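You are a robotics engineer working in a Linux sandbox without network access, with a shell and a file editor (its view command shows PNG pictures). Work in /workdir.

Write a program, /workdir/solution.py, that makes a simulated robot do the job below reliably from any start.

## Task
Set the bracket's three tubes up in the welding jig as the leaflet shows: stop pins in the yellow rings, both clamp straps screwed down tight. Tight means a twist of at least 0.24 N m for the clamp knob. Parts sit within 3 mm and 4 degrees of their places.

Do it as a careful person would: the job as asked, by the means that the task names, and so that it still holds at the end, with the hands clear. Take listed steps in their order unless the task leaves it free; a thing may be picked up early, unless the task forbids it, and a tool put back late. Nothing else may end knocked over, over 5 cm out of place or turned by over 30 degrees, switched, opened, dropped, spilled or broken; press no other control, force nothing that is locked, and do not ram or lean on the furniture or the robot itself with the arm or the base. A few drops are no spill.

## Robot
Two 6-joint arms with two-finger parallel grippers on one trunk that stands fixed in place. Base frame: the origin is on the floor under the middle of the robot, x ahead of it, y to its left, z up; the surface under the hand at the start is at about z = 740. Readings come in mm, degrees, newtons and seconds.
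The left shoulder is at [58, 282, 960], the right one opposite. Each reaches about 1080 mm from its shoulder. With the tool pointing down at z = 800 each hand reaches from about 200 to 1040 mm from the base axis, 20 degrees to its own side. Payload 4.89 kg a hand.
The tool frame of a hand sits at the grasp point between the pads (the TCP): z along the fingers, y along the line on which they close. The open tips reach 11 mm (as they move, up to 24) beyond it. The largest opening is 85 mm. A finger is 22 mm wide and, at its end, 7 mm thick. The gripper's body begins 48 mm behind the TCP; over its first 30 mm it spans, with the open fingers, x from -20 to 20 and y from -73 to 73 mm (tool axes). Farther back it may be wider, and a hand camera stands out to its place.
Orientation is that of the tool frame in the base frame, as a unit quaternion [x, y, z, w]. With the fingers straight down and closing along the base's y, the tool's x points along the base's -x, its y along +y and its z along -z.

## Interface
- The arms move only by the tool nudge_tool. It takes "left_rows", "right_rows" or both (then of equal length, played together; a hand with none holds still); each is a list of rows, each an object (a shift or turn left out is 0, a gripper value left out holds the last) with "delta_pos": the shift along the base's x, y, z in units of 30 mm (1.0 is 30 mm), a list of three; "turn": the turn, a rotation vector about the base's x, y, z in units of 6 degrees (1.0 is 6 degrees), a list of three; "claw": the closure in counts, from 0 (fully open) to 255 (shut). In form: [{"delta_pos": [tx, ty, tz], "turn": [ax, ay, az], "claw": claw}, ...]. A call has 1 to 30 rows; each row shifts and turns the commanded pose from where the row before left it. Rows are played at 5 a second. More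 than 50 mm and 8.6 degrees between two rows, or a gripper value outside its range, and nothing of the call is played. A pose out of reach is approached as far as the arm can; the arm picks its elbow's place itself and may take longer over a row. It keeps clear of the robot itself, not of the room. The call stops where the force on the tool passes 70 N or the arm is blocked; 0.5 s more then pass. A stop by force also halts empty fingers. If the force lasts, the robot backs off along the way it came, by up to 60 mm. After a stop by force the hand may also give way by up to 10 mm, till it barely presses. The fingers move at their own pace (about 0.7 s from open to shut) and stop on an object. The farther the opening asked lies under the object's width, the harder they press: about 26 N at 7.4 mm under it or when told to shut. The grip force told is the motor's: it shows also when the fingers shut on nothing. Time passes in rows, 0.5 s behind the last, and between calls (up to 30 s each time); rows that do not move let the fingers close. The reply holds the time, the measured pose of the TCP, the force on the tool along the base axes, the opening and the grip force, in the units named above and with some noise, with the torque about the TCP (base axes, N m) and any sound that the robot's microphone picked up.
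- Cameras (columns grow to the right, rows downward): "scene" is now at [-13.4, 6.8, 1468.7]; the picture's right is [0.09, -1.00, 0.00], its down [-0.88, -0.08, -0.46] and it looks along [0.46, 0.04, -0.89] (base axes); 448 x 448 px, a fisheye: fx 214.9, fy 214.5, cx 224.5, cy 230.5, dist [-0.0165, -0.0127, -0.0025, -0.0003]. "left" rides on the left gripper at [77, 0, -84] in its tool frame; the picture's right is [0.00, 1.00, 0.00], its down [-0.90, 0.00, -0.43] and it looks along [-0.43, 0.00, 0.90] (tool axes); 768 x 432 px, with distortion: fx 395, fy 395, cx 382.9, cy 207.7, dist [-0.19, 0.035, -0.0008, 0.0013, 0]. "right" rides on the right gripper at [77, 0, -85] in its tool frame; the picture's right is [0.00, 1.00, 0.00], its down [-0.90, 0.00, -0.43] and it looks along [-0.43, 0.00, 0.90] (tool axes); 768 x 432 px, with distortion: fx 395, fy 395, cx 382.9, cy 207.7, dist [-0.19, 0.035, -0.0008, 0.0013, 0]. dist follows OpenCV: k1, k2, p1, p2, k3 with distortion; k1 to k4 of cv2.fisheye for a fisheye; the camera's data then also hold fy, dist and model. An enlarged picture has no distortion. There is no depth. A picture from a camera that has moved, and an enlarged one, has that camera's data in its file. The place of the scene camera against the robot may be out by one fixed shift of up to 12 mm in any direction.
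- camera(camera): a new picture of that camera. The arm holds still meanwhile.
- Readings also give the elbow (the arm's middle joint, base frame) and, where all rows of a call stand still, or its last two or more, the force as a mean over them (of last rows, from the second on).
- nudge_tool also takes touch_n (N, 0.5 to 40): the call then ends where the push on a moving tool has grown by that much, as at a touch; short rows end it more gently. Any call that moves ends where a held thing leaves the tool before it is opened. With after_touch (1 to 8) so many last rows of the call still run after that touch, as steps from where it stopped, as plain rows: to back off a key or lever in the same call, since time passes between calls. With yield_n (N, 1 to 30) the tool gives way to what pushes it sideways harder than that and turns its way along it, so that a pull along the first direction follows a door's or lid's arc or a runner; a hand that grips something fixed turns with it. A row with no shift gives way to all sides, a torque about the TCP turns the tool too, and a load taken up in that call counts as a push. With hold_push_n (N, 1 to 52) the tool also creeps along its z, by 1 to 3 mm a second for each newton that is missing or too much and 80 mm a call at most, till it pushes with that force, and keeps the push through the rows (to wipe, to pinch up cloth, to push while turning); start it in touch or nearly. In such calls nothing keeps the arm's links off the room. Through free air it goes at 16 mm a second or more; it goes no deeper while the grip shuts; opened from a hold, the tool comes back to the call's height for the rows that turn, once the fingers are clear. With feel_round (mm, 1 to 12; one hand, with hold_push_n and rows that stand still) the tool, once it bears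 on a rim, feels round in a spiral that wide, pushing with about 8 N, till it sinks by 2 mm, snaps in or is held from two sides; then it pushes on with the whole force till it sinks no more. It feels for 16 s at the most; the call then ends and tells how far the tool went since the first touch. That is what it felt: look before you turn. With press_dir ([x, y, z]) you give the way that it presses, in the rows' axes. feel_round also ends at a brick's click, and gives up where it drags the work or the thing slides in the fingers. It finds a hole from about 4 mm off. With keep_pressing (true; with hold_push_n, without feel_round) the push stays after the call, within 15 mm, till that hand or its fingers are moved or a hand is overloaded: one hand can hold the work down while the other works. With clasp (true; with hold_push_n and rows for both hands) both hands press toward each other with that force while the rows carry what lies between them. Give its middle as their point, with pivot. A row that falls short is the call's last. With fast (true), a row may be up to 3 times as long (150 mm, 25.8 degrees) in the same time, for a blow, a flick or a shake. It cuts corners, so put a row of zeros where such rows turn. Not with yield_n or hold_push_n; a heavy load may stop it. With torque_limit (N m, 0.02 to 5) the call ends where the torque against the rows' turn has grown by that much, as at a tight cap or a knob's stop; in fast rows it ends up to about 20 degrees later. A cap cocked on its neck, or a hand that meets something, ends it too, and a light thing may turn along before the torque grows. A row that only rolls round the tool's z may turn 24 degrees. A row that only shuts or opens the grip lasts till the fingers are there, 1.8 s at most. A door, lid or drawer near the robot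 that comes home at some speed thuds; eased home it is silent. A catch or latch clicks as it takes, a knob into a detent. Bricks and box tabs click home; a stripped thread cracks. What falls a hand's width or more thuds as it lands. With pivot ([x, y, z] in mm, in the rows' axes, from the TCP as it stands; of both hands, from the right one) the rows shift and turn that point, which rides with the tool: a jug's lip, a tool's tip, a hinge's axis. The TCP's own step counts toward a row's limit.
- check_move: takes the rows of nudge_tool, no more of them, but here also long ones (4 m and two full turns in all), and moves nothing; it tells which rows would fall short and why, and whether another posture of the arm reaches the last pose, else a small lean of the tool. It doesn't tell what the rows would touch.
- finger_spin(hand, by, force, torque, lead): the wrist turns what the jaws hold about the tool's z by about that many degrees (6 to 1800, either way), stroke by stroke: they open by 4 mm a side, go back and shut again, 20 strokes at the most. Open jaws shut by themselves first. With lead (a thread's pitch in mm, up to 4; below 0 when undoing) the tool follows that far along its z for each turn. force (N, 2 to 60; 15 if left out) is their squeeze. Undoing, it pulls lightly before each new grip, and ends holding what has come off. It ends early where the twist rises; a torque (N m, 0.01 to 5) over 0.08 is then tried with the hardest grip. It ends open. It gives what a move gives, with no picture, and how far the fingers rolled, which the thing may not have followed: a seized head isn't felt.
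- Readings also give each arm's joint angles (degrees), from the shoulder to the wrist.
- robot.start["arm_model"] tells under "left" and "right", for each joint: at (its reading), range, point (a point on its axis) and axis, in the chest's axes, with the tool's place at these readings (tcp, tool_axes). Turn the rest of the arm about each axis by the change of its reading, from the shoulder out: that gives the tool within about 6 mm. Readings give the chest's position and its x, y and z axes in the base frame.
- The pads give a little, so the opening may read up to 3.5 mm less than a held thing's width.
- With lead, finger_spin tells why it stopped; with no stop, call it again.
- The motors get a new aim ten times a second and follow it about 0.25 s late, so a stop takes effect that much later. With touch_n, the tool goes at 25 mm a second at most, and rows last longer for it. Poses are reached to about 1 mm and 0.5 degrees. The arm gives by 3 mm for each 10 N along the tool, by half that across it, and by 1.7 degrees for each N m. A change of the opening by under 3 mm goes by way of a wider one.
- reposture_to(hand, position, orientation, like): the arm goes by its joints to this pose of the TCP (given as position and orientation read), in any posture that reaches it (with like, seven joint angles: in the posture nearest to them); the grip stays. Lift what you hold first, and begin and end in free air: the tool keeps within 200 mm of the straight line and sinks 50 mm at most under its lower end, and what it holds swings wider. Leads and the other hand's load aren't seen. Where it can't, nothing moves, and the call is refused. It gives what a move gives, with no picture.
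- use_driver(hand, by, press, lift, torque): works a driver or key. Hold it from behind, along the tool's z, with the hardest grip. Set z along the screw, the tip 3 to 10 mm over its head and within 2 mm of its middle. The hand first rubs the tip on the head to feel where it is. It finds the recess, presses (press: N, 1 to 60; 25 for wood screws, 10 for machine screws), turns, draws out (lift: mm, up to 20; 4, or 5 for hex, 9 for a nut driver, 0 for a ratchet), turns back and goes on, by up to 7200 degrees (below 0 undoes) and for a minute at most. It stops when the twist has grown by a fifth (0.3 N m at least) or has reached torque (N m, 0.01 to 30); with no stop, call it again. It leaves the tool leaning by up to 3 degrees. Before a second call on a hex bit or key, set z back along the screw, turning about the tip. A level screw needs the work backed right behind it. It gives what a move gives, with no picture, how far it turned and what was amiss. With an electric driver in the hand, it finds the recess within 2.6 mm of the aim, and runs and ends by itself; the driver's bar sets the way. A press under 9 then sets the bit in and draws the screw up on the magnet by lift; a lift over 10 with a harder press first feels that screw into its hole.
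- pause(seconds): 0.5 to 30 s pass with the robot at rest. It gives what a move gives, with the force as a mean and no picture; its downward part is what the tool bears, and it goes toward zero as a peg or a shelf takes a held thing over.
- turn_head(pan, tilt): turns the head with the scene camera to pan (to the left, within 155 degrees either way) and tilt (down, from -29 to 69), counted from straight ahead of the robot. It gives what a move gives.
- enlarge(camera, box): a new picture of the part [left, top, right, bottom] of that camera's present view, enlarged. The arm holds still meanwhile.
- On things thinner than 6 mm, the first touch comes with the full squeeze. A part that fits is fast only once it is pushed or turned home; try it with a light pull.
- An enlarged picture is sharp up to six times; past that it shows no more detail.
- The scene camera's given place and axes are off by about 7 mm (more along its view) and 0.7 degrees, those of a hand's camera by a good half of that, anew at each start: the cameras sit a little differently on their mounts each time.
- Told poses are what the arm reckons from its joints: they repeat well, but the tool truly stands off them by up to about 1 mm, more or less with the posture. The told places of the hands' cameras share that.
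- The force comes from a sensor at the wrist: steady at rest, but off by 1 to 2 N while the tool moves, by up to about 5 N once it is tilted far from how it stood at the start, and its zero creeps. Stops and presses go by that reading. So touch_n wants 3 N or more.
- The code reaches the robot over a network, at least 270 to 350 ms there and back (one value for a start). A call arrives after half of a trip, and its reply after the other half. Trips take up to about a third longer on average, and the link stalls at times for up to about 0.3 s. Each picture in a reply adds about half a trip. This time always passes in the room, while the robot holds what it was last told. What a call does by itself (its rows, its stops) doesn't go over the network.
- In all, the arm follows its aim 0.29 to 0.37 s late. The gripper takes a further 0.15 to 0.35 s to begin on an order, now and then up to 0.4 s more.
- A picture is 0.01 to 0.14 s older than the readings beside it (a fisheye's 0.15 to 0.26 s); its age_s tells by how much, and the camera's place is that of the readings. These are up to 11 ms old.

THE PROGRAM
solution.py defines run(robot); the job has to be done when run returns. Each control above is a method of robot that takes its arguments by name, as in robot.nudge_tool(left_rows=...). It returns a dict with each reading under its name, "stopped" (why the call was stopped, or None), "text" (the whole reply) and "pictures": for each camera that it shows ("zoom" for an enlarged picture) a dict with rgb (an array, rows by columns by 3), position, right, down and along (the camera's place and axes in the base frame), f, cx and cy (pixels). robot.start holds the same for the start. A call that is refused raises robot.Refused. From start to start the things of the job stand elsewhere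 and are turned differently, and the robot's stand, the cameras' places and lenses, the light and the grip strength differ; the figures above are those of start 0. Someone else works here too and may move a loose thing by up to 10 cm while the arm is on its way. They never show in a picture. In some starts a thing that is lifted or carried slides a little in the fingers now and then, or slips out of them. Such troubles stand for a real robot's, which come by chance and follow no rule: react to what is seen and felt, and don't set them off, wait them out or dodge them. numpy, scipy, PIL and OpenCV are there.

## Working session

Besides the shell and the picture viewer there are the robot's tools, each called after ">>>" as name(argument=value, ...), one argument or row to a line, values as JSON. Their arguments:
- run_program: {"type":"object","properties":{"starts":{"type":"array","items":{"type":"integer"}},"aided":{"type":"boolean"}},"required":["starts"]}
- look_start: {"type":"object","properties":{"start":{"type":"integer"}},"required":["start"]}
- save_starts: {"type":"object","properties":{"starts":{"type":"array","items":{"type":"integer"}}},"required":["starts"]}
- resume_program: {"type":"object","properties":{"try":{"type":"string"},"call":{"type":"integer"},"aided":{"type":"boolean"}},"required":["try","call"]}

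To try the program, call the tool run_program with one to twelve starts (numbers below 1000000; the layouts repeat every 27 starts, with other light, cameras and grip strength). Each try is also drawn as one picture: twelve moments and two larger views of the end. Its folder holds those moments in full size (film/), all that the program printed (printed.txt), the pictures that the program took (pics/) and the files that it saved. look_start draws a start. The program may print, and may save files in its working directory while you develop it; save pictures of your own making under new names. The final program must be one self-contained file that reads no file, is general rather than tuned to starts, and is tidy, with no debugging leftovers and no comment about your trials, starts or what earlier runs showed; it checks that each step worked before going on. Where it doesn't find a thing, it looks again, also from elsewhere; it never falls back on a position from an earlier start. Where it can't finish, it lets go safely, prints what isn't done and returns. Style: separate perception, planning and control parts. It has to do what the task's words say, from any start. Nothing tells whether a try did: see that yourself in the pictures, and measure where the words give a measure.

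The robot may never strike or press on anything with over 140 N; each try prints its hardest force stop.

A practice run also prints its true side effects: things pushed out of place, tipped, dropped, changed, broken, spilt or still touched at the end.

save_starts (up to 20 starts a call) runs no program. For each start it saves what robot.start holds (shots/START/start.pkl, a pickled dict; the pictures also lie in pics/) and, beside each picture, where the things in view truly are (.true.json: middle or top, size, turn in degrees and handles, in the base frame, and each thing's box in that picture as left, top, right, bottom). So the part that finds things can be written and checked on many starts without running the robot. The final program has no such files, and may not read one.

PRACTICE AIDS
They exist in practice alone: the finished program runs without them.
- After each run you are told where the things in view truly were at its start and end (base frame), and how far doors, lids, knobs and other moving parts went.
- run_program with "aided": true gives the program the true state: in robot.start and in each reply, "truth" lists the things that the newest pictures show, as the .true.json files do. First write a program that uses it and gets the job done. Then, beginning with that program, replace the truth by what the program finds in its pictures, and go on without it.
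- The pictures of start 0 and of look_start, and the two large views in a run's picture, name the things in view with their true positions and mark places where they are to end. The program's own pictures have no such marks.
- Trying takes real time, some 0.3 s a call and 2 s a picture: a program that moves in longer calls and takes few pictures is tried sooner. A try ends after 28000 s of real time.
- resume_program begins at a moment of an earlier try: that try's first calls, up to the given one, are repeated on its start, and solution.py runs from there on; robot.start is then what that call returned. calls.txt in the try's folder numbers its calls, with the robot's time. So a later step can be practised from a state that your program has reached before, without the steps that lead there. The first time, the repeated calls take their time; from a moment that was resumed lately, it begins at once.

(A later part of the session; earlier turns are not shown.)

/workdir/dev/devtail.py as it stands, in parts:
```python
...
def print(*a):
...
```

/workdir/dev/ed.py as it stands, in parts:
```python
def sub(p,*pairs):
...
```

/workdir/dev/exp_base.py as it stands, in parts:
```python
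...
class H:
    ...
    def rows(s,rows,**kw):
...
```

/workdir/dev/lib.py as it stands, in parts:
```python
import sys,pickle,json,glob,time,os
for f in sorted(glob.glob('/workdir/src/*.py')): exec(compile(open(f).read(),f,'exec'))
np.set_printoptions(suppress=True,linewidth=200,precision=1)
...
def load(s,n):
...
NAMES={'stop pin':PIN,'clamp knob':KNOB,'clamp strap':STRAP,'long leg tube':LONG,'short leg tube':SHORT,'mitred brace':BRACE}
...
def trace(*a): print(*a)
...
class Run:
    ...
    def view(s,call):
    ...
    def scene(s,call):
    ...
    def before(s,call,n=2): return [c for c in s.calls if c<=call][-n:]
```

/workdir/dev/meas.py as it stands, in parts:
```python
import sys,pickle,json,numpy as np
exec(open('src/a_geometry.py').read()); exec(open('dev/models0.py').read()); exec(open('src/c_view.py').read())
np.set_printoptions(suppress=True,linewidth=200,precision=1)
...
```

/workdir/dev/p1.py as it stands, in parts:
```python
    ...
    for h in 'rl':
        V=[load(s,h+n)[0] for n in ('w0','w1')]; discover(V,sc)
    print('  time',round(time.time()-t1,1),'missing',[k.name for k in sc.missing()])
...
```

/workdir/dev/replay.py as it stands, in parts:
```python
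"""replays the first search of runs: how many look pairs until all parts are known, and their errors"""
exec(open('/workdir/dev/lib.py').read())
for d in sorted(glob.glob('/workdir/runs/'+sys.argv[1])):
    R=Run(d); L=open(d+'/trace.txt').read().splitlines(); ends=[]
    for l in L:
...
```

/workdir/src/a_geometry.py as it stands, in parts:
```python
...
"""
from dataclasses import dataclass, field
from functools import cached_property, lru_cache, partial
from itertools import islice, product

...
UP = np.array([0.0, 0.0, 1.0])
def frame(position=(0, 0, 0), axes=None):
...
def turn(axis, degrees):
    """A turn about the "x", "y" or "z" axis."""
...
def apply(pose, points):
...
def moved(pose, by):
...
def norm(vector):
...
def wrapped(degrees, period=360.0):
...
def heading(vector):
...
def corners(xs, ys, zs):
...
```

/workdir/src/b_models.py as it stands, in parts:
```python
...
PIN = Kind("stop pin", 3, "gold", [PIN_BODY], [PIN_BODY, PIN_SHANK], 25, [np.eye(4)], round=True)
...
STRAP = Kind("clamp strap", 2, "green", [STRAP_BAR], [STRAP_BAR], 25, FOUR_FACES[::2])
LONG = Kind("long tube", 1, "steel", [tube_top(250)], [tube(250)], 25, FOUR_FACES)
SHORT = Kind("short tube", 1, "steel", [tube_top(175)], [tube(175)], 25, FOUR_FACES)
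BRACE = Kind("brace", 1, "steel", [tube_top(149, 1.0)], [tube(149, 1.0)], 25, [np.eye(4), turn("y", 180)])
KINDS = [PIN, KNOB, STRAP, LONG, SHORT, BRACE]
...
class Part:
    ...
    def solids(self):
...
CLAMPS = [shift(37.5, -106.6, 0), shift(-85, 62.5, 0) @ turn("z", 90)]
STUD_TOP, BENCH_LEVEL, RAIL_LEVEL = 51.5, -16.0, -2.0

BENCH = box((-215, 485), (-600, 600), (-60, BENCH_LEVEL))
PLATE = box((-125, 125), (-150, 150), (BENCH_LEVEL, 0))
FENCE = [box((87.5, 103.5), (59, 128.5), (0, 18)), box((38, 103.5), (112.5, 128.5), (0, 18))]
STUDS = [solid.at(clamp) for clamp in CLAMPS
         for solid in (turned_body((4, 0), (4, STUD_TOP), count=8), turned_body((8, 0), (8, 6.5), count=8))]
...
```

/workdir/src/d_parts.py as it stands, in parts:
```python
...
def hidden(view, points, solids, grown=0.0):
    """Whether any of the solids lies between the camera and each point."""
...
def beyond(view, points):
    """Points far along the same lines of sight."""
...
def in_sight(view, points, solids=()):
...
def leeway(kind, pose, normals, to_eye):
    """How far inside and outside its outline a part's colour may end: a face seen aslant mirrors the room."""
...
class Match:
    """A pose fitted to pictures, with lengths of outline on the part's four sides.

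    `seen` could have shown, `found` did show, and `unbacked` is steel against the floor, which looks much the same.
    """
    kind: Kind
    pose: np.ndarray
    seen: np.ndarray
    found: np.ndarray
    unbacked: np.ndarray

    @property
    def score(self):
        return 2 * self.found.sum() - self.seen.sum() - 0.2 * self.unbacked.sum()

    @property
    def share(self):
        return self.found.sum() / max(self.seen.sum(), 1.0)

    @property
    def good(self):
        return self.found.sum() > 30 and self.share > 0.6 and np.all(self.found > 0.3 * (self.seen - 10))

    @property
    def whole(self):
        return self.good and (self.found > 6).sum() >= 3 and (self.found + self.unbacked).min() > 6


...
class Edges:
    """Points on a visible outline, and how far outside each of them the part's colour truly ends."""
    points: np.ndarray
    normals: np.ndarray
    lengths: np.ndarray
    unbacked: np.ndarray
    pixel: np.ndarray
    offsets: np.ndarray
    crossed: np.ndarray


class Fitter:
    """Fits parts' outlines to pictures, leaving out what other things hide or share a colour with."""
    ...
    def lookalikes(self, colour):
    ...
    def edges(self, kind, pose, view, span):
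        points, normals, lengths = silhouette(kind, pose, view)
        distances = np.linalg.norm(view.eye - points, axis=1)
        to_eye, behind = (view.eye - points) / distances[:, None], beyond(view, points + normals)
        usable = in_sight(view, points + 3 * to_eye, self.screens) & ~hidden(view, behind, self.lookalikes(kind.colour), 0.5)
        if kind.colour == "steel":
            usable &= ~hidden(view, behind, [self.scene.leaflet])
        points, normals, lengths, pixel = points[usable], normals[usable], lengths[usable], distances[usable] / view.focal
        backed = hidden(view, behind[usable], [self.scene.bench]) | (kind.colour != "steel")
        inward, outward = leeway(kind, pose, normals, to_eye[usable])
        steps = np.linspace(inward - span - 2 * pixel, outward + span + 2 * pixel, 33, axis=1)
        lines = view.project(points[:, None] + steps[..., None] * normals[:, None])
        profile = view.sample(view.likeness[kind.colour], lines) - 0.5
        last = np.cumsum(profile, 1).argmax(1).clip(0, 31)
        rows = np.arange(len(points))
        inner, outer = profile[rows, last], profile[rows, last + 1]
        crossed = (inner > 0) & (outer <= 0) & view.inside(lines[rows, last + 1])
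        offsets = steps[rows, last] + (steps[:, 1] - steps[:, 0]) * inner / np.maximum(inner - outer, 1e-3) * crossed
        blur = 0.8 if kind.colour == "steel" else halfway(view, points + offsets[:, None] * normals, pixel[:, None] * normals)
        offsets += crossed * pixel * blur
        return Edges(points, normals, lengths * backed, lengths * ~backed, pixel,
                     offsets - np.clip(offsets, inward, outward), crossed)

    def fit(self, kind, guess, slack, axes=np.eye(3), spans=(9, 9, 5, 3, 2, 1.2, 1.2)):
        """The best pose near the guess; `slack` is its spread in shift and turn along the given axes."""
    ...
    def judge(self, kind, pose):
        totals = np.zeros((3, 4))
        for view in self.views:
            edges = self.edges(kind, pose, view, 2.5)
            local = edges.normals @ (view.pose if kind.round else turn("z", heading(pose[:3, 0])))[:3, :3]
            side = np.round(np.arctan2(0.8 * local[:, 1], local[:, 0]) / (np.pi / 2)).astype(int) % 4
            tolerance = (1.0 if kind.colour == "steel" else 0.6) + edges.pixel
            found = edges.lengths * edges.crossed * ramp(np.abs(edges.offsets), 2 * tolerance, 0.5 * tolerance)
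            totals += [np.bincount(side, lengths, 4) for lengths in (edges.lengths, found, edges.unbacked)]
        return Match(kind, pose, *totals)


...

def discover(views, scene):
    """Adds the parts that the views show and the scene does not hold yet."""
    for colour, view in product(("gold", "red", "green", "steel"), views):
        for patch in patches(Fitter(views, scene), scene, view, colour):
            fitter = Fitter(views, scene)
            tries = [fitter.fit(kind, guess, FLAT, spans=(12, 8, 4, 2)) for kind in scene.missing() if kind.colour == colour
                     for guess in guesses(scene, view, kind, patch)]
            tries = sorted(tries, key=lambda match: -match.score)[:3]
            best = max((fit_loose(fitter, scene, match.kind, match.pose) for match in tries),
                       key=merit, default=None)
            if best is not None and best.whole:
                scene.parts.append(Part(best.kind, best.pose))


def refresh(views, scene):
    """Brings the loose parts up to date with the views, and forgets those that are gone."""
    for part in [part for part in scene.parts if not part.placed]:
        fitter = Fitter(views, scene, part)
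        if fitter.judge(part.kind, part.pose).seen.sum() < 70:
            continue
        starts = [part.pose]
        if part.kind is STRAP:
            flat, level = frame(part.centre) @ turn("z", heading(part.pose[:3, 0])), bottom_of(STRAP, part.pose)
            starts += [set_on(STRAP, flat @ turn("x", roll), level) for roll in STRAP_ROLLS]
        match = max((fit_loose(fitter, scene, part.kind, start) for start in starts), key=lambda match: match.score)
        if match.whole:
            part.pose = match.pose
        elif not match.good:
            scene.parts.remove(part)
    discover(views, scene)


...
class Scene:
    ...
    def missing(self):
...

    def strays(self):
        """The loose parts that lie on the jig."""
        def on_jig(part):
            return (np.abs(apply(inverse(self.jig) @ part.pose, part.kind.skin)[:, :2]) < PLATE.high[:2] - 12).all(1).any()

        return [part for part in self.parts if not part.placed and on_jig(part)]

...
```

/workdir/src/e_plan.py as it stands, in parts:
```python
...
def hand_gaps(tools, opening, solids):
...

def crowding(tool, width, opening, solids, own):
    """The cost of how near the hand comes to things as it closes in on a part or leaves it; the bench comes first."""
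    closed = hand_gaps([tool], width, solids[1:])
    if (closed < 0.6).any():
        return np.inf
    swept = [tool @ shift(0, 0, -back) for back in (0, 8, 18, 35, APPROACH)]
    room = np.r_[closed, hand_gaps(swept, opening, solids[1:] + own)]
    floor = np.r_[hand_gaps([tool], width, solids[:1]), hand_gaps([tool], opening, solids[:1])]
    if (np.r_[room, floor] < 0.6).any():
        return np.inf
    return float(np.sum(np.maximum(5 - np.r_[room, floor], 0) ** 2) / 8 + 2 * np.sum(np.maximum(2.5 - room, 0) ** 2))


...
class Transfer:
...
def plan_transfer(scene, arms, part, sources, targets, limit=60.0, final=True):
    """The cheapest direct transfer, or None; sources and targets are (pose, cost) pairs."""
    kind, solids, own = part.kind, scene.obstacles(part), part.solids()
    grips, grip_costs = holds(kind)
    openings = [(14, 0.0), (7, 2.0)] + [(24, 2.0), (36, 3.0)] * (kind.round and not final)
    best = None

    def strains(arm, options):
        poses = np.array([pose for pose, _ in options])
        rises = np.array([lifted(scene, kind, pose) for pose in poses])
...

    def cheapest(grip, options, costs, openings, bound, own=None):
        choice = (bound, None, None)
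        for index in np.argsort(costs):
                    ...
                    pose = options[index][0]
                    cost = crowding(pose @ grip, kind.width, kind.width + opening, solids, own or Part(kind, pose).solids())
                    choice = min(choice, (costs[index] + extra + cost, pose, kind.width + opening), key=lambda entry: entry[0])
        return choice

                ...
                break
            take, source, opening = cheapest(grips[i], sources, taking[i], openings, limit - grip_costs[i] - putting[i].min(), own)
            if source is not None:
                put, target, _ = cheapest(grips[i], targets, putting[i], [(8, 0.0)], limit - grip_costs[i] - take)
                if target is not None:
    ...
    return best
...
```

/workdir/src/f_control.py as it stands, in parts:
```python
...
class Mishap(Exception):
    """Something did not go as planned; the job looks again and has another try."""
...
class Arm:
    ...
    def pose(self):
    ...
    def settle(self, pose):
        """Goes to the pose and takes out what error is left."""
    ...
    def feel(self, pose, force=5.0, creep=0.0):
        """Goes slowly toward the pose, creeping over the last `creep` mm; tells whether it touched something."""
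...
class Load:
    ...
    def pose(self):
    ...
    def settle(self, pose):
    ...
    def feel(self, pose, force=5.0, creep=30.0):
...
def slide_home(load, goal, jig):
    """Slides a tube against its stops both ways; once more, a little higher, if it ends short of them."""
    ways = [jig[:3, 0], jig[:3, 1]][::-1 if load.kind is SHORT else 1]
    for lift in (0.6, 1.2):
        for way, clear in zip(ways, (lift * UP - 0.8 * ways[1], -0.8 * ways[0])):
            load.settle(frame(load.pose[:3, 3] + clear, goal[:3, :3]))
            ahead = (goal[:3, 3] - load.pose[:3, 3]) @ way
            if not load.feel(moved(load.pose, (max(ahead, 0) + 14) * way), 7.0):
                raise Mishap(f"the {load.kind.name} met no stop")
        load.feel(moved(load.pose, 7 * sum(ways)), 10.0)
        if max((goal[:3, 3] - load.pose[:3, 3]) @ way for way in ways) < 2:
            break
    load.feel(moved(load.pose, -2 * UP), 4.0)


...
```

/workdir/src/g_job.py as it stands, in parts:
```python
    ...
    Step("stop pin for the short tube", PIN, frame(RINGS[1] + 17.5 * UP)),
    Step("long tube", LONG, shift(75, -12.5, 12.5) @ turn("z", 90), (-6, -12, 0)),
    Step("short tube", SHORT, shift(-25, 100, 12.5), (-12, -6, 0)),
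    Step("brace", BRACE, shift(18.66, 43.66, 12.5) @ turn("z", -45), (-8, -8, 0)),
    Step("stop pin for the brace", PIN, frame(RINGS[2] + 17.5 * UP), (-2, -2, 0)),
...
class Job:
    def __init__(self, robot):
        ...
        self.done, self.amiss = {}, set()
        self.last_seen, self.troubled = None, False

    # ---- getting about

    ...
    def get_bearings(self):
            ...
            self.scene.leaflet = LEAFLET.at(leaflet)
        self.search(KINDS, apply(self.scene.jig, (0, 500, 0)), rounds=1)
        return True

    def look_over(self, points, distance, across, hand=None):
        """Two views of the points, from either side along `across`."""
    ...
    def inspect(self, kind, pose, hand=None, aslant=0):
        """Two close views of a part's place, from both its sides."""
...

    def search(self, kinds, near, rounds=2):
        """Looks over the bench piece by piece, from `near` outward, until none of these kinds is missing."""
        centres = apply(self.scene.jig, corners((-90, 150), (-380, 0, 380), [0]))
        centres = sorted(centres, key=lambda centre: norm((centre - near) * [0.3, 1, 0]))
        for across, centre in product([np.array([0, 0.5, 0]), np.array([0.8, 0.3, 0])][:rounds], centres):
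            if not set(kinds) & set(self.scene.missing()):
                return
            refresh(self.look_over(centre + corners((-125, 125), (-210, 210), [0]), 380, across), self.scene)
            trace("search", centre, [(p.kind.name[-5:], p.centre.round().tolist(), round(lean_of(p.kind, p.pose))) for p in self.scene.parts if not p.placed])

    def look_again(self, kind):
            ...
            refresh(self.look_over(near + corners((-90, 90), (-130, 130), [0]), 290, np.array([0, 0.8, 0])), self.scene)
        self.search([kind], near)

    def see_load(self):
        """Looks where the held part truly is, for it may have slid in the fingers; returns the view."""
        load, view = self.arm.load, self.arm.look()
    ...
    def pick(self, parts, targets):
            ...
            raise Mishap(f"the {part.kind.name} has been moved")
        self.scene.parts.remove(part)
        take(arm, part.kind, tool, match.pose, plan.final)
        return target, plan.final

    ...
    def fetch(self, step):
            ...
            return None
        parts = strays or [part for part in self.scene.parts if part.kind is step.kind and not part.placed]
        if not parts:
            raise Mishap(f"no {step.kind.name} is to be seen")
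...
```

View /workdir/dev/t1.png

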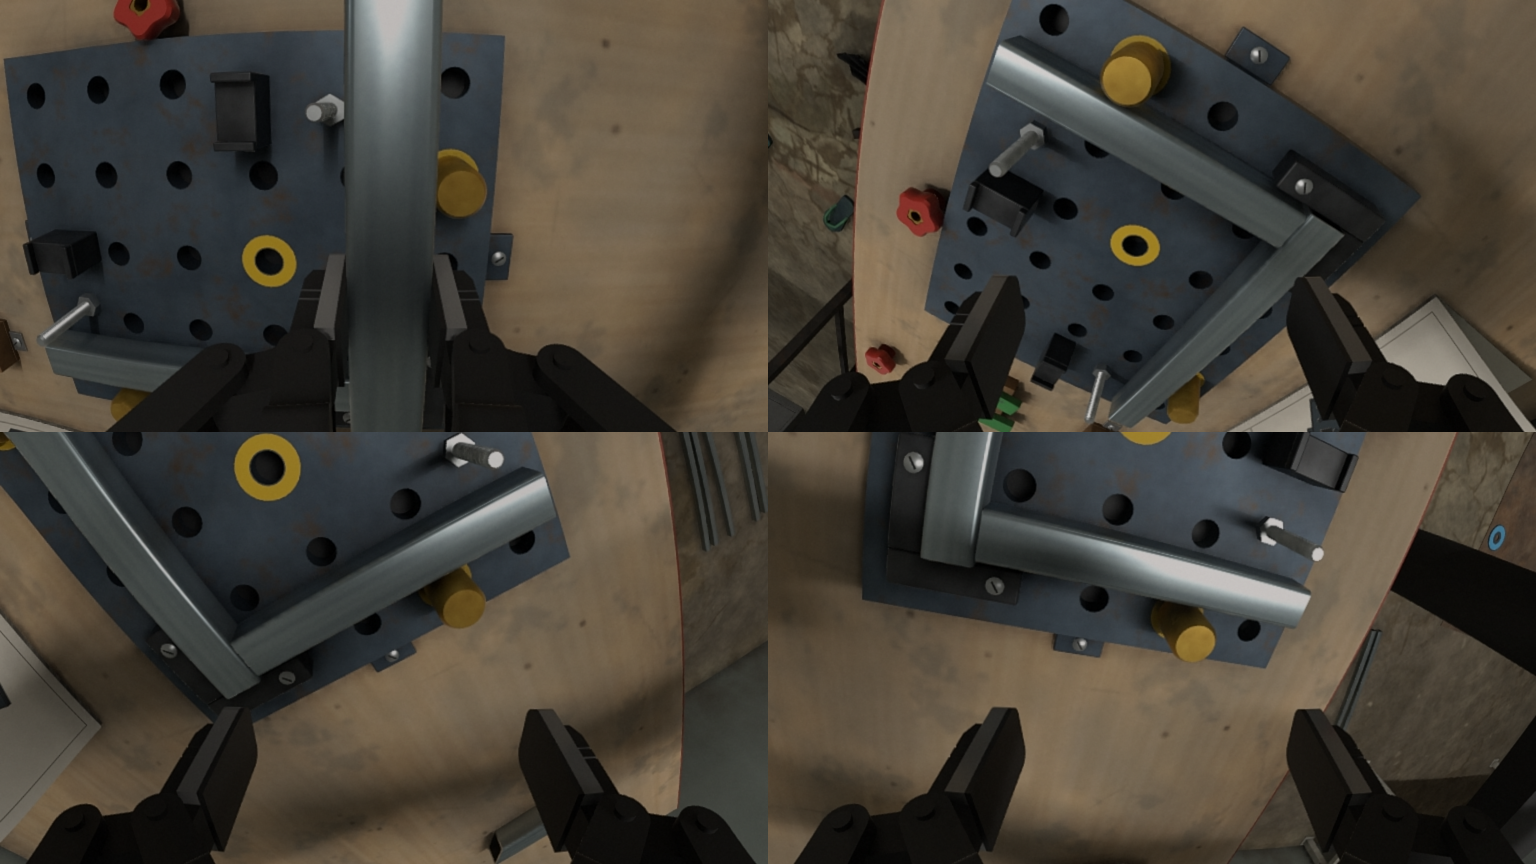

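```bash
cd /workdir && python - <<'E'
exec(open('dev/ed.py').read())
sub('b_models.py',
'''STUD_TOP, BENCH_LEVEL, RAIL_LEVEL = 51.5, -16.0, -2.0
''','''STUD_TOP, BENCH_LEVEL, RAIL_LEVEL = 51.5, -16.0, -2.0

# A tube is lowered beside its place, and then slid against its stops in these two moves.
SLIDES = {LONG: np.array([(6, 0, 0), (0, 12, 0)]), SHORT: np.array([(0, 6, 0), (12, 0, 0)]),
          BRACE: np.array([(8, 0, 0), (0, 8, 0)])}
''')
sub('d_parts.py',
'''    `seen` could have shown, `found` did show, and `unbacked` is steel against the floor, which looks much the same.
''','''    `seen` could have shown, `found` did show, and `blended` has something of the same colour behind it.
''',
'''    found: np.ndarray
    unbacked: np.ndarray
''','''    found: np.ndarray
    blended: np.ndarray
''',
'''0.2 * self.unbacked.sum()''','''0.2 * self.blended.sum()''',
'''        return self.good and (self.found > 6).sum() >= 3 and (self.found + self.unbacked).min() > 6
''','''        shown = self.found > 6
        return self.good and (shown.sum() >= 3 or shown[1::2].all()) and (self.found + self.blended).min() > 6

    @property
    def likely(self):
        return self.whole or (self.good and self.share > 0.75 and (self.found > 6).sum() >= 2)
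''',
'''    lengths: np.ndarray
    unbacked: np.ndarray
''','''    lengths: np.ndarray
    blended: np.ndarray
''',
'''        distances = np.linalg.norm(view.eye - points, axis=1)
        to_eye, behind = (view.eye - points) / distances[:, None], beyond(view, points + normals)
        usable = in_sight(view, points + 3 * to_eye, self.screens) & ~hidden(view, behind, self.lookalikes(kind.colour), 0.5)
        if kind.colour == "steel":
            usable &= ~hidden(view, behind, [self.scene.leaflet])
        points, normals, lengths, pixel = points[usable], normals[usable], lengths[usable], distances[usable] / view.focal
        backed = hidden(view, behind[usable], [self.scene.bench]) | (kind.colour != "steel")
        inward, outward = leeway(kind, pose, normals, to_eye[usable])
''','''        distances = np.linalg.norm(view.eye - points, axis=1)
        to_eye = (view.eye - points) / distances[:, None]
        usable = in_sight(view, points + 3 * to_eye, self.screens)
        points, normals, lengths, pixel = points[usable], normals[usable], lengths[usable], distances[usable] / view.focal
        behind = beyond(view, points + normals)
        blends = hidden(view, behind, self.lookalikes(kind.colour), 0.5)
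        if kind.colour == "steel":
            blends |= hidden(view, behind, [self.scene.leaflet]) | ~hidden(view, behind, [self.scene.bench])
        inward, outward = leeway(kind, pose, normals, to_eye[usable])
''',
'''        return Edges(points, normals, lengths * backed, lengths * ~backed, pixel,
''','''        return Edges(points, normals, lengths * ~blends, lengths * blends, pixel,
''',
'''(edges.lengths, found, edges.unbacked)''','''(edges.lengths, found, edges.blended)''',
'''def discover(views, scene):
    """Adds the parts that the views show and the scene does not hold yet."""''','''def discover(views, scene, lenient):
    """Adds the parts that the views show and the scene does not hold yet; if lenient, also those seen only in part."""''',
'''            if best is not None and best.whole:
''','''            if best is not None and (best.likely if lenient else best.whole):
''',
'''def refresh(views, scene):
''','''def refresh(views, scene, lenient=False):
''',
'''    discover(views, scene)
''','''    discover(views, scene, lenient)
''')
sub('e_plan.py',
'''def crowding(tool, width, opening, solids, own):
    """The cost of how near the hand comes to things as it closes in on a part or leaves it; the bench comes first."""
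    closed = hand_gaps([tool], width, solids[1:])
''','''def crowding(tool, width, opening, solids, own, slides=()):
    """The cost of how near the hand comes to things as it closes in on a part or leaves it; the bench comes first."""
    closed = hand_gaps([tool] + [moved(tool, -sum(slides[i:])) for i in range(len(slides))], width, solids[1:])
''',
'''    best = None

    def strains''','''    slides = SLIDES[kind] @ scene.jig[:3, :3].T if final and kind in SLIDES else ()
    best = None

    def strains''',
'''    def cheapest(grip, options, costs, openings, bound, own=None):
''','''    def cheapest(grip, options, costs, openings, bound, taken):
''',
'''                    cost = crowding(pose @ grip, kind.width, kind.width + opening, solids, own or Part(kind, pose).solids())
''','''                    near = (Part(kind, pose).solids(), slides) if taken else (own,)
                    cost = crowding(pose @ grip, kind.width, kind.width + opening, solids, *near)
''',
'''limit - grip_costs[i] - putting[i].min(), own)''','''limit - grip_costs[i] - putting[i].min(), False)''',
'''[(8, 0.0)], limit - grip_costs[i] - take)''','''[(8, 0.0)], limit - grip_costs[i] - take, True)''')
sub('f_control.py',
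'''    """Slides a tube against its stops both ways; once more, a little higher, if it ends short of them."""
    ways = [jig[:3, 0], jig[:3, 1]][::-1 if load.kind is SHORT else 1]
    for lift in (0.6, 1.2):
        for way, clear in zip(ways, (lift * UP - 0.8 * ways[1], -0.8 * ways[0])):
            load.settle(frame(load.pose[:3, 3] + clear, goal[:3, :3]))
            ahead = (goal[:3, 3] - load.pose[:3, 3]) @ way
            if not load.feel(moved(load.pose, (max(ahead, 0) + 14) * way), 7.0):
                raise Mishap(f"the {load.kind.name} met no stop")
        load.feel(moved(load.pose, 7 * sum(ways)), 10.0)
        if max((goal[:3, 3] - load.pose[:3, 3]) @ way for way in ways) < 2:
            break
    load.feel(moved(load.pose, -2 * UP), 4.0)
''','''    """Slides a tube against its stops both ways; once more, a little higher, if it ends short of them."""
    ways, level = np.sign(SLIDES[load.kind]) @ jig[:3, :3].T, load.pose[2, 3]
    for lift in (0.6, 1.5):
        for way, other in zip(ways, ways[::-1]):
            load.settle(frame([*load.pose[:2, 3], level + lift] - 0.8 * other, goal[:3, :3]))
            ahead = (goal[:3, 3] - load.pose[:3, 3]) @ way
            if not load.feel(moved(load.pose, (max(ahead, 0) + 14) * way), 7.0):
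                raise Mishap(f"the {load.kind.name} met no stop")
        load.feel(moved(load.pose, 7 * sum(ways)), 10.0)
        if (ways @ (goal[:3, 3] - load.pose[:3, 3])).max() < 1.0:
            break
    load.feel(moved(load.pose, -3 * UP), 4.0)
''')
sub('g_job.py',
'''turn("z", 90), (-6, -12, 0)),''','''turn("z", 90), -sum(SLIDES[LONG])),''',
'''12.5), (-12, -6, 0)),''','''12.5), -sum(SLIDES[SHORT])),''',
'''turn("z", -45), (-8, -8, 0)),''','''turn("z", -45), -sum(SLIDES[BRACE])),''',
'''        self.last_seen, self.troubled = None, False
''','''        self.last_seen, self.troubled = None, False
        self.slants = cycle((20, -40, 70, 0))
''',
'''        self.search(KINDS, apply(self.scene.jig, (0, 500, 0)), rounds=1)
''','''        self.search(KINDS, apply(self.scene.jig, (0, 500, 0)))
''',
'''    def search(self, kinds, near, rounds=2):
        """Looks over the bench piece by piece, from `near` outward, until none of these kinds is missing."""
        centres = apply(self.scene.jig, corners((-90, 150), (-380, 0, 380), [0]))
        centres = sorted(centres, key=lambda centre: norm((centre - near) * [0.3, 1, 0]))
        for across, centre in product([np.array([0, 0.5, 0]), np.array([0.8, 0.3, 0])][:rounds], centres):
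            if not set(kinds) & set(self.scene.missing()):
                return
            refresh(self.look_over(centre + corners((-125, 125), (-210, 210), [0]), 380, across), self.scene)
''','''    def search(self, kinds, near, anew=False):
        """Looks over the bench piece by piece, from `near` outward, until none of these kinds is missing.

        A search anew looks from other sides than before, and makes do with a partial sight of a part.
        """
        centres = apply(self.scene.jig, corners((-90, 150), (-380, 0, 380), [0]))
        across = 0.85 * turn("z", next(self.slants))[:3, 0] if anew else np.array([0, 0.5, 0])
        for centre in sorted(centres, key=lambda centre: norm((centre - near) * [0.3, 1, 0])):
            if not set(kinds) & set(self.scene.missing()):
                return
            refresh(self.look_over(centre + corners((-125, 125), (-210, 210), [0]), 380, across), self.scene, anew)
''',
'''        self.search([kind], near)
''','''        self.search([kind], near)
        if not self.scene.loose(kind):
            self.search([kind], near, anew=True)
''',
'''        parts = strays or [part for part in self.scene.parts if part.kind is step.kind and not part.placed]
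''','''        parts = strays or self.scene.loose(step.kind)
''',
'''            self.scene.parts.remove(part)
            raise Mishap(f"the {step.name} does not sit in its place")
''','''            part.placed = False
            refresh(self.inspect(part.kind, part.pose), self.scene)
            raise Mishap(f"the {step.name} does not sit in its place")
''')
sub('d_parts.py','''    def strays(self):
''','''    def loose(self, kind):
        return [part for part in self.parts if part.kind is kind and not part.placed]

    def strays(self):
''')
sub('a_geometry.py','from itertools import islice, product','from itertools import cycle, islice, product','from dataclasses import dataclass, field','from dataclasses import dataclass')
E
sed -i 's/discover(V,sc)/discover(V,sc,False)/' dev/p1.py
python - <<'E'
exec(open('/workdir/dev/lib.py').read())
R=Run('024_start28')
for e in (196,200,205,209,235):
    cs=R.before(e); V=[R.view(c) for c in cs]; sc=R.scene(200)
    refresh(V,sc); print(cs,[(p.kind.name,p.centre,round(heading(p.pose[:3,0]),1)) for p in sc.parts if p.kind is SHORT])
# a brace, long tube, strap and pin in their places, taken out of the scene
for d in ('024_start27','024_start29','024_start35'):
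    R=Run(d); L=open(R.d+'/trace.txt').read().splitlines()
    for key,kind in (('sits long',LONG),('sits short',SHORT),('sits brace',BRACE),('sits clamp strap',STRAP),('sits stop',PIN)):
        e=[int(l[1:l.index(']')]) for l in L if key in l]; e=e[2] if kind is PIN else e[0]
        cs=R.before(e); V=[R.view(c) for c in cs]; sc=R.scene(cs[-1]); p=[p for p in sc.parts if p.kind is kind and p.placed][-1]; sc.parts.remove(p); n=len(sc.parts)
        discover(V,sc,False); print(d,kind.name,[(q.kind.name,q.centre-p.centre,round(wrapped(heading(q.pose[:3,0])-heading(p.pose[:3,0]),180),1)) for q in sc.parts[n:]])
E
(python dev/replay.py '024_start[23]?' 2>&1 | tail -5 & python dev/replay.py '021_*'; wait)
```

```text
021_start10 2 -> [8, 10] [] [('clamp strap', array([ 756.5, -364.2,  763.3]), 15)] 7s
021_start16 2 -> [9, 10] [] [] 5s
021_start22 3 -> [8, 9, 10] [] [] 8s
Traceback (most recent call last):
  File "/workdir/dev/replay.py", line 4, in <module>
    R=Run(d); L=open(d+'/trace.txt').read().splitlines(); ends=[]
  File "<string>", line 54, in __init__
FileNotFoundError: [Errno 2] No such file or directory: '/workdir/runs/024_start31/views.pkl'
021_start24 3 -> [5, 7, 10] [] [] 6s
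021_start25 3 -> [4, 4, 10] [] [] 5s
021_start4 3 -> [6, 8, 10] [] [] 8s
021_start7 2 -> [6, 10] [] [] 7s
021_start9 4 -> [7, 8, 9, 10] [] [] 10sTraceback (most recent call last):
  File "<stdin>", line 4, in <module>
  File "<string>", line 64, in scene
ValueError: 200 is not in list
```

```bash
cd /workdir && rm -rf runs/024_start{31,38,39,52}/pics && mkdir -p runs/cut && mv runs/024_start{31,38,39,52} runs/cut/ && python - <<'E'
exec(open('/workdir/dev/lib.py').read())
R=Run('024_start28')
for e in (196,201,205,209,235):
    cs=R.before(e); V=[R.view(c) for c in cs]; sc=R.scene(198)
    refresh(V,sc); print(cs,[(p.kind.name,p.centre,round(heading(p.pose[:3,0]),1)) for p in sc.parts if p.kind is SHORT])
# a brace, long tube, strap and pin in their places, taken out of the scene
for d in ('024_start27','024_start29','024_start35'):
    R=Run(d); L=open(R.d+'/trace.txt').read().splitlines()
    for key,kind in (('sits long',LONG),('sits short',SHORT),('sits brace',BRACE),('sits clamp strap',STRAP),('sits stop',PIN)):
        e=[int(l[1:l.index(']')]) for l in L if key in l]; e=e[2] if kind is PIN else e[0]
        cs=R.before(e); V=[R.view(c) for c in cs]; sc=R.scene(cs[-1]); p=[p for p in sc.parts if p.kind is kind and p.placed][-1]; sc.parts.remove(p); n=len(sc.parts)
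        discover(V,sc,False); print(d,kind.name,[(q.kind.name,q.centre-p.centre,round(wrapped(heading(q.pose[:3,0])-heading(p.pose[:3,0]),180),1)) for q in sc.parts[n:]])
E
python dev/replay.py '024_*'; python dev/sum.py 024 | cut -c1-200 | sed -n '/start35/,$p'
```

```text
[194, 196] [('short tube', array([787.2,  47.1, 768.8]), -0.4)]
[198, 201] []
[203, 205] [('short tube', array([787.8,  47. , 768.8]), -0.2)]
[207, 209] []
[233, 235] [('short tube', array([786.6,  47.3, 768.8]), 0.3)]
024_start27 long tube [('long tube', array([ 0.3,  0.5, -0. ]), 0.1)]
024_start27 short tube [('short tube', array([-0.5, -0. , -0. ]), -0.0)]
024_start27 brace [('brace', array([ 0.3,  0.2, -0. ]), -0.5)]
024_start27 clamp strap [('clamp strap', array([-0.2, -0.4, -0. ]), 0.2)]
024_start27 stop pin []
024_start29 long tube [('long tube', array([ 0.4,  0.1, -0. ]), 0.1)]
024_start29 short tube [('short tube', array([-0.7, -0.4, -0. ]), 0.3)]
024_start29 brace [('brace', array([-0.4,  1.1, -0. ]), 0.9)]
024_start29 clamp strap [('clamp strap', array([ 0.1,  0.7, -0. ]), 0.2)]
024_start29 stop pin []
024_start35 long tube [('long tube', array([ 0.5,  0.2, -0. ]), 0.2)]
024_start35 short tube [('short tube', array([-0.6,  0.3, -0. ]), -0.2)]
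024_start35 brace [('brace', array([-0.7,  1.1, -0. ]), 0.6)]
024_start35 clamp strap [('clamp strap', array([-0.1, -0.3, -0. ]), 0.0)]
024_start35 stop pin []
024_start27 6 -> [4, 9, 9, 9, 9, 10] [] [('stop pin', array([ 829.8, -246.9,  766. ]), 12)] 16s
024_start28 2 -> [9, 10] [] [] 7s
024_start29 1 -> [10] [] [] 4s
024_start35 3 -> [5, 6, 10] [] [] 7s
024_start37 3 -> [8, 9, 10] [] [] 9s
024_start46 3 -> [9, 9, 10] [] [] 8s
024_start50 4 -> [4, 6, 9, 10] [] [] 9s
024_start51 3 -> [5, 7, 10] [] [] 5s
===== 024_start35
[116] in hand True 0.75 [ 0.5  0.  -0.8] [ 0.4  0.1 -0. ] jig [-0.1  0.   0.2] TRUE-this [-0.6  1.8  0.8] yaw -0 tilt 0
[165] placed [-1.  -0.6  2.9] [-2.4 -1.5  0. ]
[284] sits stop pin True 0.99 [-0.4 -0.1 -2.6] [ 0.  -0.1  0. ] TRUE-this [-0.4 -0.4  0.2] yaw 0 tilt 0
   screw 2164:-0.10 0.13 0.18 0.22 0.28 0.38 0.46 Fmax 8
   screw 2172:-0.17 0.16 0.17 0.23 0.32 0.24 0.10 0.08 0.10 0.33 0.39 0.45 Fmax 6
[520] sits stop pin True 0.97 [ 0.1  0.4 -3. ] [-0.  0. -0.] TRUE-this [-0.4 -0.4  0.2] yaw 0 tilt 0
[522] PRINT The bracket is set up and both knobs are tight.
===== 024_start37
[110] in hand True 0.88 [-0.7 -0.  -0.2] [-0.5 -0.2  0.1] jig [ 0.2 -0.2  0.9] TRUE-this [0.3 1.6 1.6] yaw -0 tilt 0
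[170] STOP stopped in row 10 (left hand): the held thing left the tool
[170] PRINT Trouble: the brace slipped out of the fingers.
[191] in hand True 0.92 [-0.1  0.7  0.1] [ 0.3  0.4 -0.5] jig [ 0.   0.4 -0. ] TRUE-this [ 1.5 -1.7  0.7] yaw 1 tilt 0
[265] pick clamp strap [ 761.6 -378.2  750.9] 44 right False 7.0 tilt 0 corr [ 0.2 -0.3 -0.1] 1.0 TRUE-this [0.2 0.5 0.8] yaw -0 tilt 44
[305] sits stop pin True 0.73 [-0.3 -0.6  0.6] [ 0.2 -0.1 -0.1] TRUE-this [-0.4  0.9  0.9] yaw 0 tilt 0
[305] sits long tube True 0.96 [0.9 0.  2.8] [ 1.5 -1.2  0.3] TRUE-this [ 0.6 -0.6  0.9] yaw -0 tilt 0
[305] sits short tube True 0.9 [-2.4  0.3  2.7] [ 0.1 -0.3 -0.2] TRUE-this [0.6 0.9 0.9] yaw -0 tilt 0
[305] sits brace True 0.98 [-0.4 -0.3  4.3] [-0.6 -0.4  0.1] TRUE-this [-0.1  0.2  0.9] yaw 1 tilt 0
   screw 2168:-0.15 0.13 0.05 0.08 0.31 0.35 0.49 Fmax 7
   screw 2166:-0.13 0.13 0.06 0.19 0.13 0.28 0.22 0.33 0.39 0.41 0.60 Fmax 7
[480] sits brace True 0.96 [-0.2 -0.1  3. ] [-0.3  0.1  0.1] TRUE-this [-0.1  0.2  0.9] yaw 1 tilt 0
[480] sits stop pin True 0.99 [ 0.6  0.6 -3. ] [-0.1 -0.1 -0. ] TRUE-this [ 0.6 -0.1  0.9] yaw 0 tilt 0
[481] PRINT The bracket is set up and both knobs are tight.
===== 024_start46
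[79] in hand True 0.98 [-0.1  0.3 -2.8] [ 0.1  0.1 -0. ] jig [-0.2 -0.4 -0. ] TRUE-this [0.8 0.3 1.2] yaw 0 tilt 0
[104] in hand True 0.84 [-0.3 -0.  -4.2] [ 0.5 -0.1 -0.2] jig [0.1 0.2 0.4] TRUE-this [-0.2  0.   1.5] yaw 0 tilt 1
[165] STOP stopped in row 7 (left hand): the held thing left the tool
[165] PRINT Trouble: the brace slipped out of the fingers.
[281] sits long tube True 0.96 [0.7 0.6 2.6] [ 0.6 -0.5  0.3] TRUE-this [ 0.3 -0.3  0.5] yaw 0 tilt 0
[281] sits short tube True 0.9 [-2.2  0.6  1.7] [-0.   0.2 -0. ] TRUE-this [0.3 0.2 0.5] yaw 0 tilt 0
[281] sits brace True 0.95 [-0.3 -0.4  3.9] [-0.1  0.3 -0.6] TRUE-this [ 0.6 -0.4  0.5] yaw -1 tilt 0
[299] in hand True 0.87 [ 0.2 -0.1 -5.3] [ 0. -0.  4.] jig [-0.2 -0.6  0.1] TRUE-this [-0.5 -0.3  1.6] yaw 0 tilt 2
   screw 2180:-0.17 0.23 0.18 0.18 0.33 0.49 Fmax 10
   screw 2165:-0.10 0.16 0.14 0.07 0.21 0.27 0.33 0.40 0.49 Fmax 6
[457] sits short tube True 0.87 [-2.2  0.5  1.6] [-0.3  0.4 -0.1] TRUE-this [0.3 0.2 0.5] yaw 0 tilt 0
[457] sits brace True 0.99 [-0.2 -0.2  2.5] [ 0.1  0.4 -0.8] TRUE-this [ 0.6 -0.4  0.5] yaw -1 tilt 0
[457] sits stop pin True 0.98 [-0.   0.9 -2.5] [-0.1  0.1  0. ] TRUE-this [0.3 0.2 0.5] yaw 0 tilt 0
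[458] PRINT The bracket is set up and both knobs are tight.
===== 024_start50
[108] in hand True 0.74 [ 0.3 -0.  -0.5] [-0.2  0.   0. ] jig [0.5 0.2 0.4] TRUE-this [-0.3 -0.1  0.9] yaw -0 tilt 10
[124] placed [-2.2  0.7  0.4] [-3.6 -1.7 -2.7]
[141] close False 0.0 [  0.  102.1   0.  102.4] [0. 0. 0.]
[141] PRINT Trouble: the short tube has been moved.
[148] PRINT Trouble: the short tube is no longer where it was.
[178] sits short tube True 0.98 [-1.7  0.6 -0.8] [-0.7 -0.7 -0.6] TRUE-this [-0.1  0.9  0.4] yaw -1 tilt 0
[267] pick clamp strap [ 749.3 -284.9  753.5] 11 right True 1.3 tilt 2 corr [-0.   0.1 -0.3] 1.0 TRUE-this [-0.3  0.8  0.7] yaw 0 tilt 11
[288] sits short tube True 0.95 [-1.9  0.5 -0.1] [-0.3  0.1 -0.2] TRUE-this [-0.1  0.9  0.4] yaw 0 tilt 0
[288] sits stop pin True 0.92 [ 0.7  0.8 -3.2] [-0.1 -0.  -0. ] TRUE-this [-0.   0.9  0.4] yaw 0 tilt 0
   screw 2188:-0.20 0.17 0.28 0.39 0.40 0.46 Fmax 7
   screw 2176:-0.12 0.15 0.19 0.21 0.16 0.12 0.07 0.16 0.23 0.31 0.43 Fmax 7
[462] sits short tube True 0.91 [-1.7  0.7 -0.3] [-0.5  0.2 -0.1] TRUE-this [-0.1  0.9  0.4] yaw 0 tilt 0
[462] sits stop pin True 0.98 [ 0.2  0.9 -2.5] [-0.1  0.   0.1] TRUE-this [-0.   0.9  0.4] yaw 0 tilt 0
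[463] PRINT The bracket is set up and both knobs are tight.
===== 024_start51
[112] placed [ 1.1  1.4 -1.5] [-1.  -4.  -1.9]
[239] pick clamp strap [ 741.8 -377.4  752.1] 38 right False 7.0 tilt 0 corr [ 0.4 -0.4 -0.5] 1.0 TRUE-this [ 0.9  0.8 -0.6] yaw 0 tilt 39
[247] PRINT Trouble: the clamp strap slipped out of the fingers.
[286] sits short tube True 0.91 [-1.8  0.6  0.6] [-0.2  0.1  0.2] TRUE-this [-0.4 -0.1  0.3] yaw 0 tilt 0
[286] sits brace True 0.96 [-0.3 -0.4  2.9] [0.2 0.5 0.2] TRUE-this [-0.9 -0.6  0.3] yaw 0 tilt 0
[286] sits stop pin True 0.97 [ 0.8  0.4 -2.8] [-0.1 -0.1 -0. ] TRUE-this [-0.2  0.   0.3] yaw 0 tilt 0
   screw 2170:-0.12 0.18 0.20 0.29 0.30 0.20 0.39 0.38 0.50 Fmax 7
   screw 2166:-0.13 0.06 0.15 0.21 0.24 0.09 0.30 0.38 0.40 0.43 Fmax 4
[460] sits short tube True 0.9 [-1.8  0.6  0.7] [-0.2  0.3  0. ] TRUE-this [-0.4 -0.1  0.3] yaw 0 tilt 0
[460] sits stop pin True 0.95 [ 0.1  0.4 -2.6] [-0.1 -0.   0.1] TRUE-this [-0.2  0.   0.3] yaw 0 tilt 0
[461] PRINT The bracket is set up and both knobs are tight.
```

```bash
cd /workdir && cat > dev/sits.py <<'E'
"""offsets that is_in_place measures for placed tubes, against the truth, for values of the edge blur on the plate"""
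src=open('/workdir/dev/lib.py').read().replace("open(f).read(),f","open(f).read().replace('blur = 0.8 if','blur = np.where(hidden(view, behind, [self.scene.fixtures[1]]), BLUR, 0.8) if'),f")
exec(src)
BLUR=0.8; rows=[]
for pat in sys.argv[2:]:
  for d in sorted(glob.glob('/workdir/runs/'+pat)):
    R=Run(d); L=open(d+'/trace.txt').read().splitlines(); calls=[int(l[1:l.index(']')]) for l in L if ' sits ' in l]
    for l in L:
        for key,kind in (('sits long',LONG),('sits short',SHORT),('sits brace',BRACE)):
            if key in l:
                e=int(l[1:l.index(']')]); cs=R.before(e); V=[R.view(c) for c in cs]; sc=R.scene(cs[-1]); p=[p for p in sc.parts if p.kind is kind][-1]
                t=[t for t in V[-1].info['truth'] if NAMES.get(t['name']) is kind]
                if not t: continue
                true=np.array(t[0]['centre'])+[0,0,.5]; out=[]
                for BLUR in (0.8,0.2,-0.4):
                    m=Fitter(V,sc,p).fit(kind,p.pose,[5,5,3,2,2,4],spans=(6,5,3,2,1.2,1.2)); out.append(np.r_[m.pose[:3,3]-true,m.share])
                rows.append((kind.name,calls.count(e)>1,out))
pickle.dump(rows,open(sys.argv[1],'wb'))
E
(python dev/sits.py /tmp/s1.pkl '024_*' '023_*' & python dev/sits.py /tmp/s2.pkl '021_*' '019_*'; wait); python - <<'E'
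import pickle,numpy as np
np.set_printoptions(suppress=True,precision=2,linewidth=200)
R=pickle.load(open('/tmp/s1.pkl','rb'))+pickle.load(open('/tmp/s2.pkl','rb'))
for k in ('long tube','short tube','brace'):
    for far in (False,True):
        A=np.array([o for n,f,o in R if n==k and f==far]); print(k,'far' if far else 'near',len(A))
        for j in range(3): print('    mean',A[:,j].mean(0),'sd',A[:,j].std(0))
E
```

```text
long tube near 26
    mean [ 0.32  0.07 -0.32  0.98] sd [0.51 0.67 0.47 0.02]
    mean [ 0.31 -0.14 -0.96  0.97] sd [0.49 0.68 0.45 0.02]
    mean [ 0.24 -0.41 -1.47  0.97] sd [0.49 0.73 0.39 0.02]
long tube far 36
    mean [0.89 0.28 1.3  0.96] sd [0.51 0.74 0.68 0.02]
    mean [0.45 0.02 0.67 0.96] sd [0.51 0.66 0.69 0.01]
    mean [-0.06 -0.12 -0.11  0.96] sd [0.53 0.62 0.72 0.01]
short tube near 26
    mean [-0.81 -0.21 -0.52  0.97] sd [0.66 0.51 0.45 0.02]
    mean [-0.74 -0.22 -1.12  0.97] sd [0.66 0.51 0.44 0.03]
    mean [-0.53 -0.21 -1.62  0.96] sd [0.67 0.5  0.45 0.04]
short tube far 38
    mean [-1.47  0.1   0.67  0.91] sd [0.95 0.53 0.73 0.03]
    mean [-1.2  -0.03 -0.21  0.93] sd [0.97 0.54 0.75 0.03]
    mean [-0.85 -0.17 -1.07  0.93] sd [1.03 0.53 0.64 0.03]
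brace near 24
    mean [ 0.81 -0.09 -0.9   0.98] sd [0.68 0.55 0.48 0.01]
    mean [ 0.85 -0.04 -1.4   0.98] sd [0.68 0.55 0.44 0.02]
    mean [ 0.87 -0.01 -1.76  0.97] sd [0.7  0.55 0.41 0.02]
brace far 40
    mean [ 0.41 -0.27  1.66  0.97] sd [0.76 0.57 1.16 0.01]
    mean [ 0.41 -0.29  0.24  0.98] sd [0.76 0.55 1.09 0.01]
    mean [ 0.33 -0.36 -0.96  0.98] sd [0.74 0.54 0.86 0.01]
```

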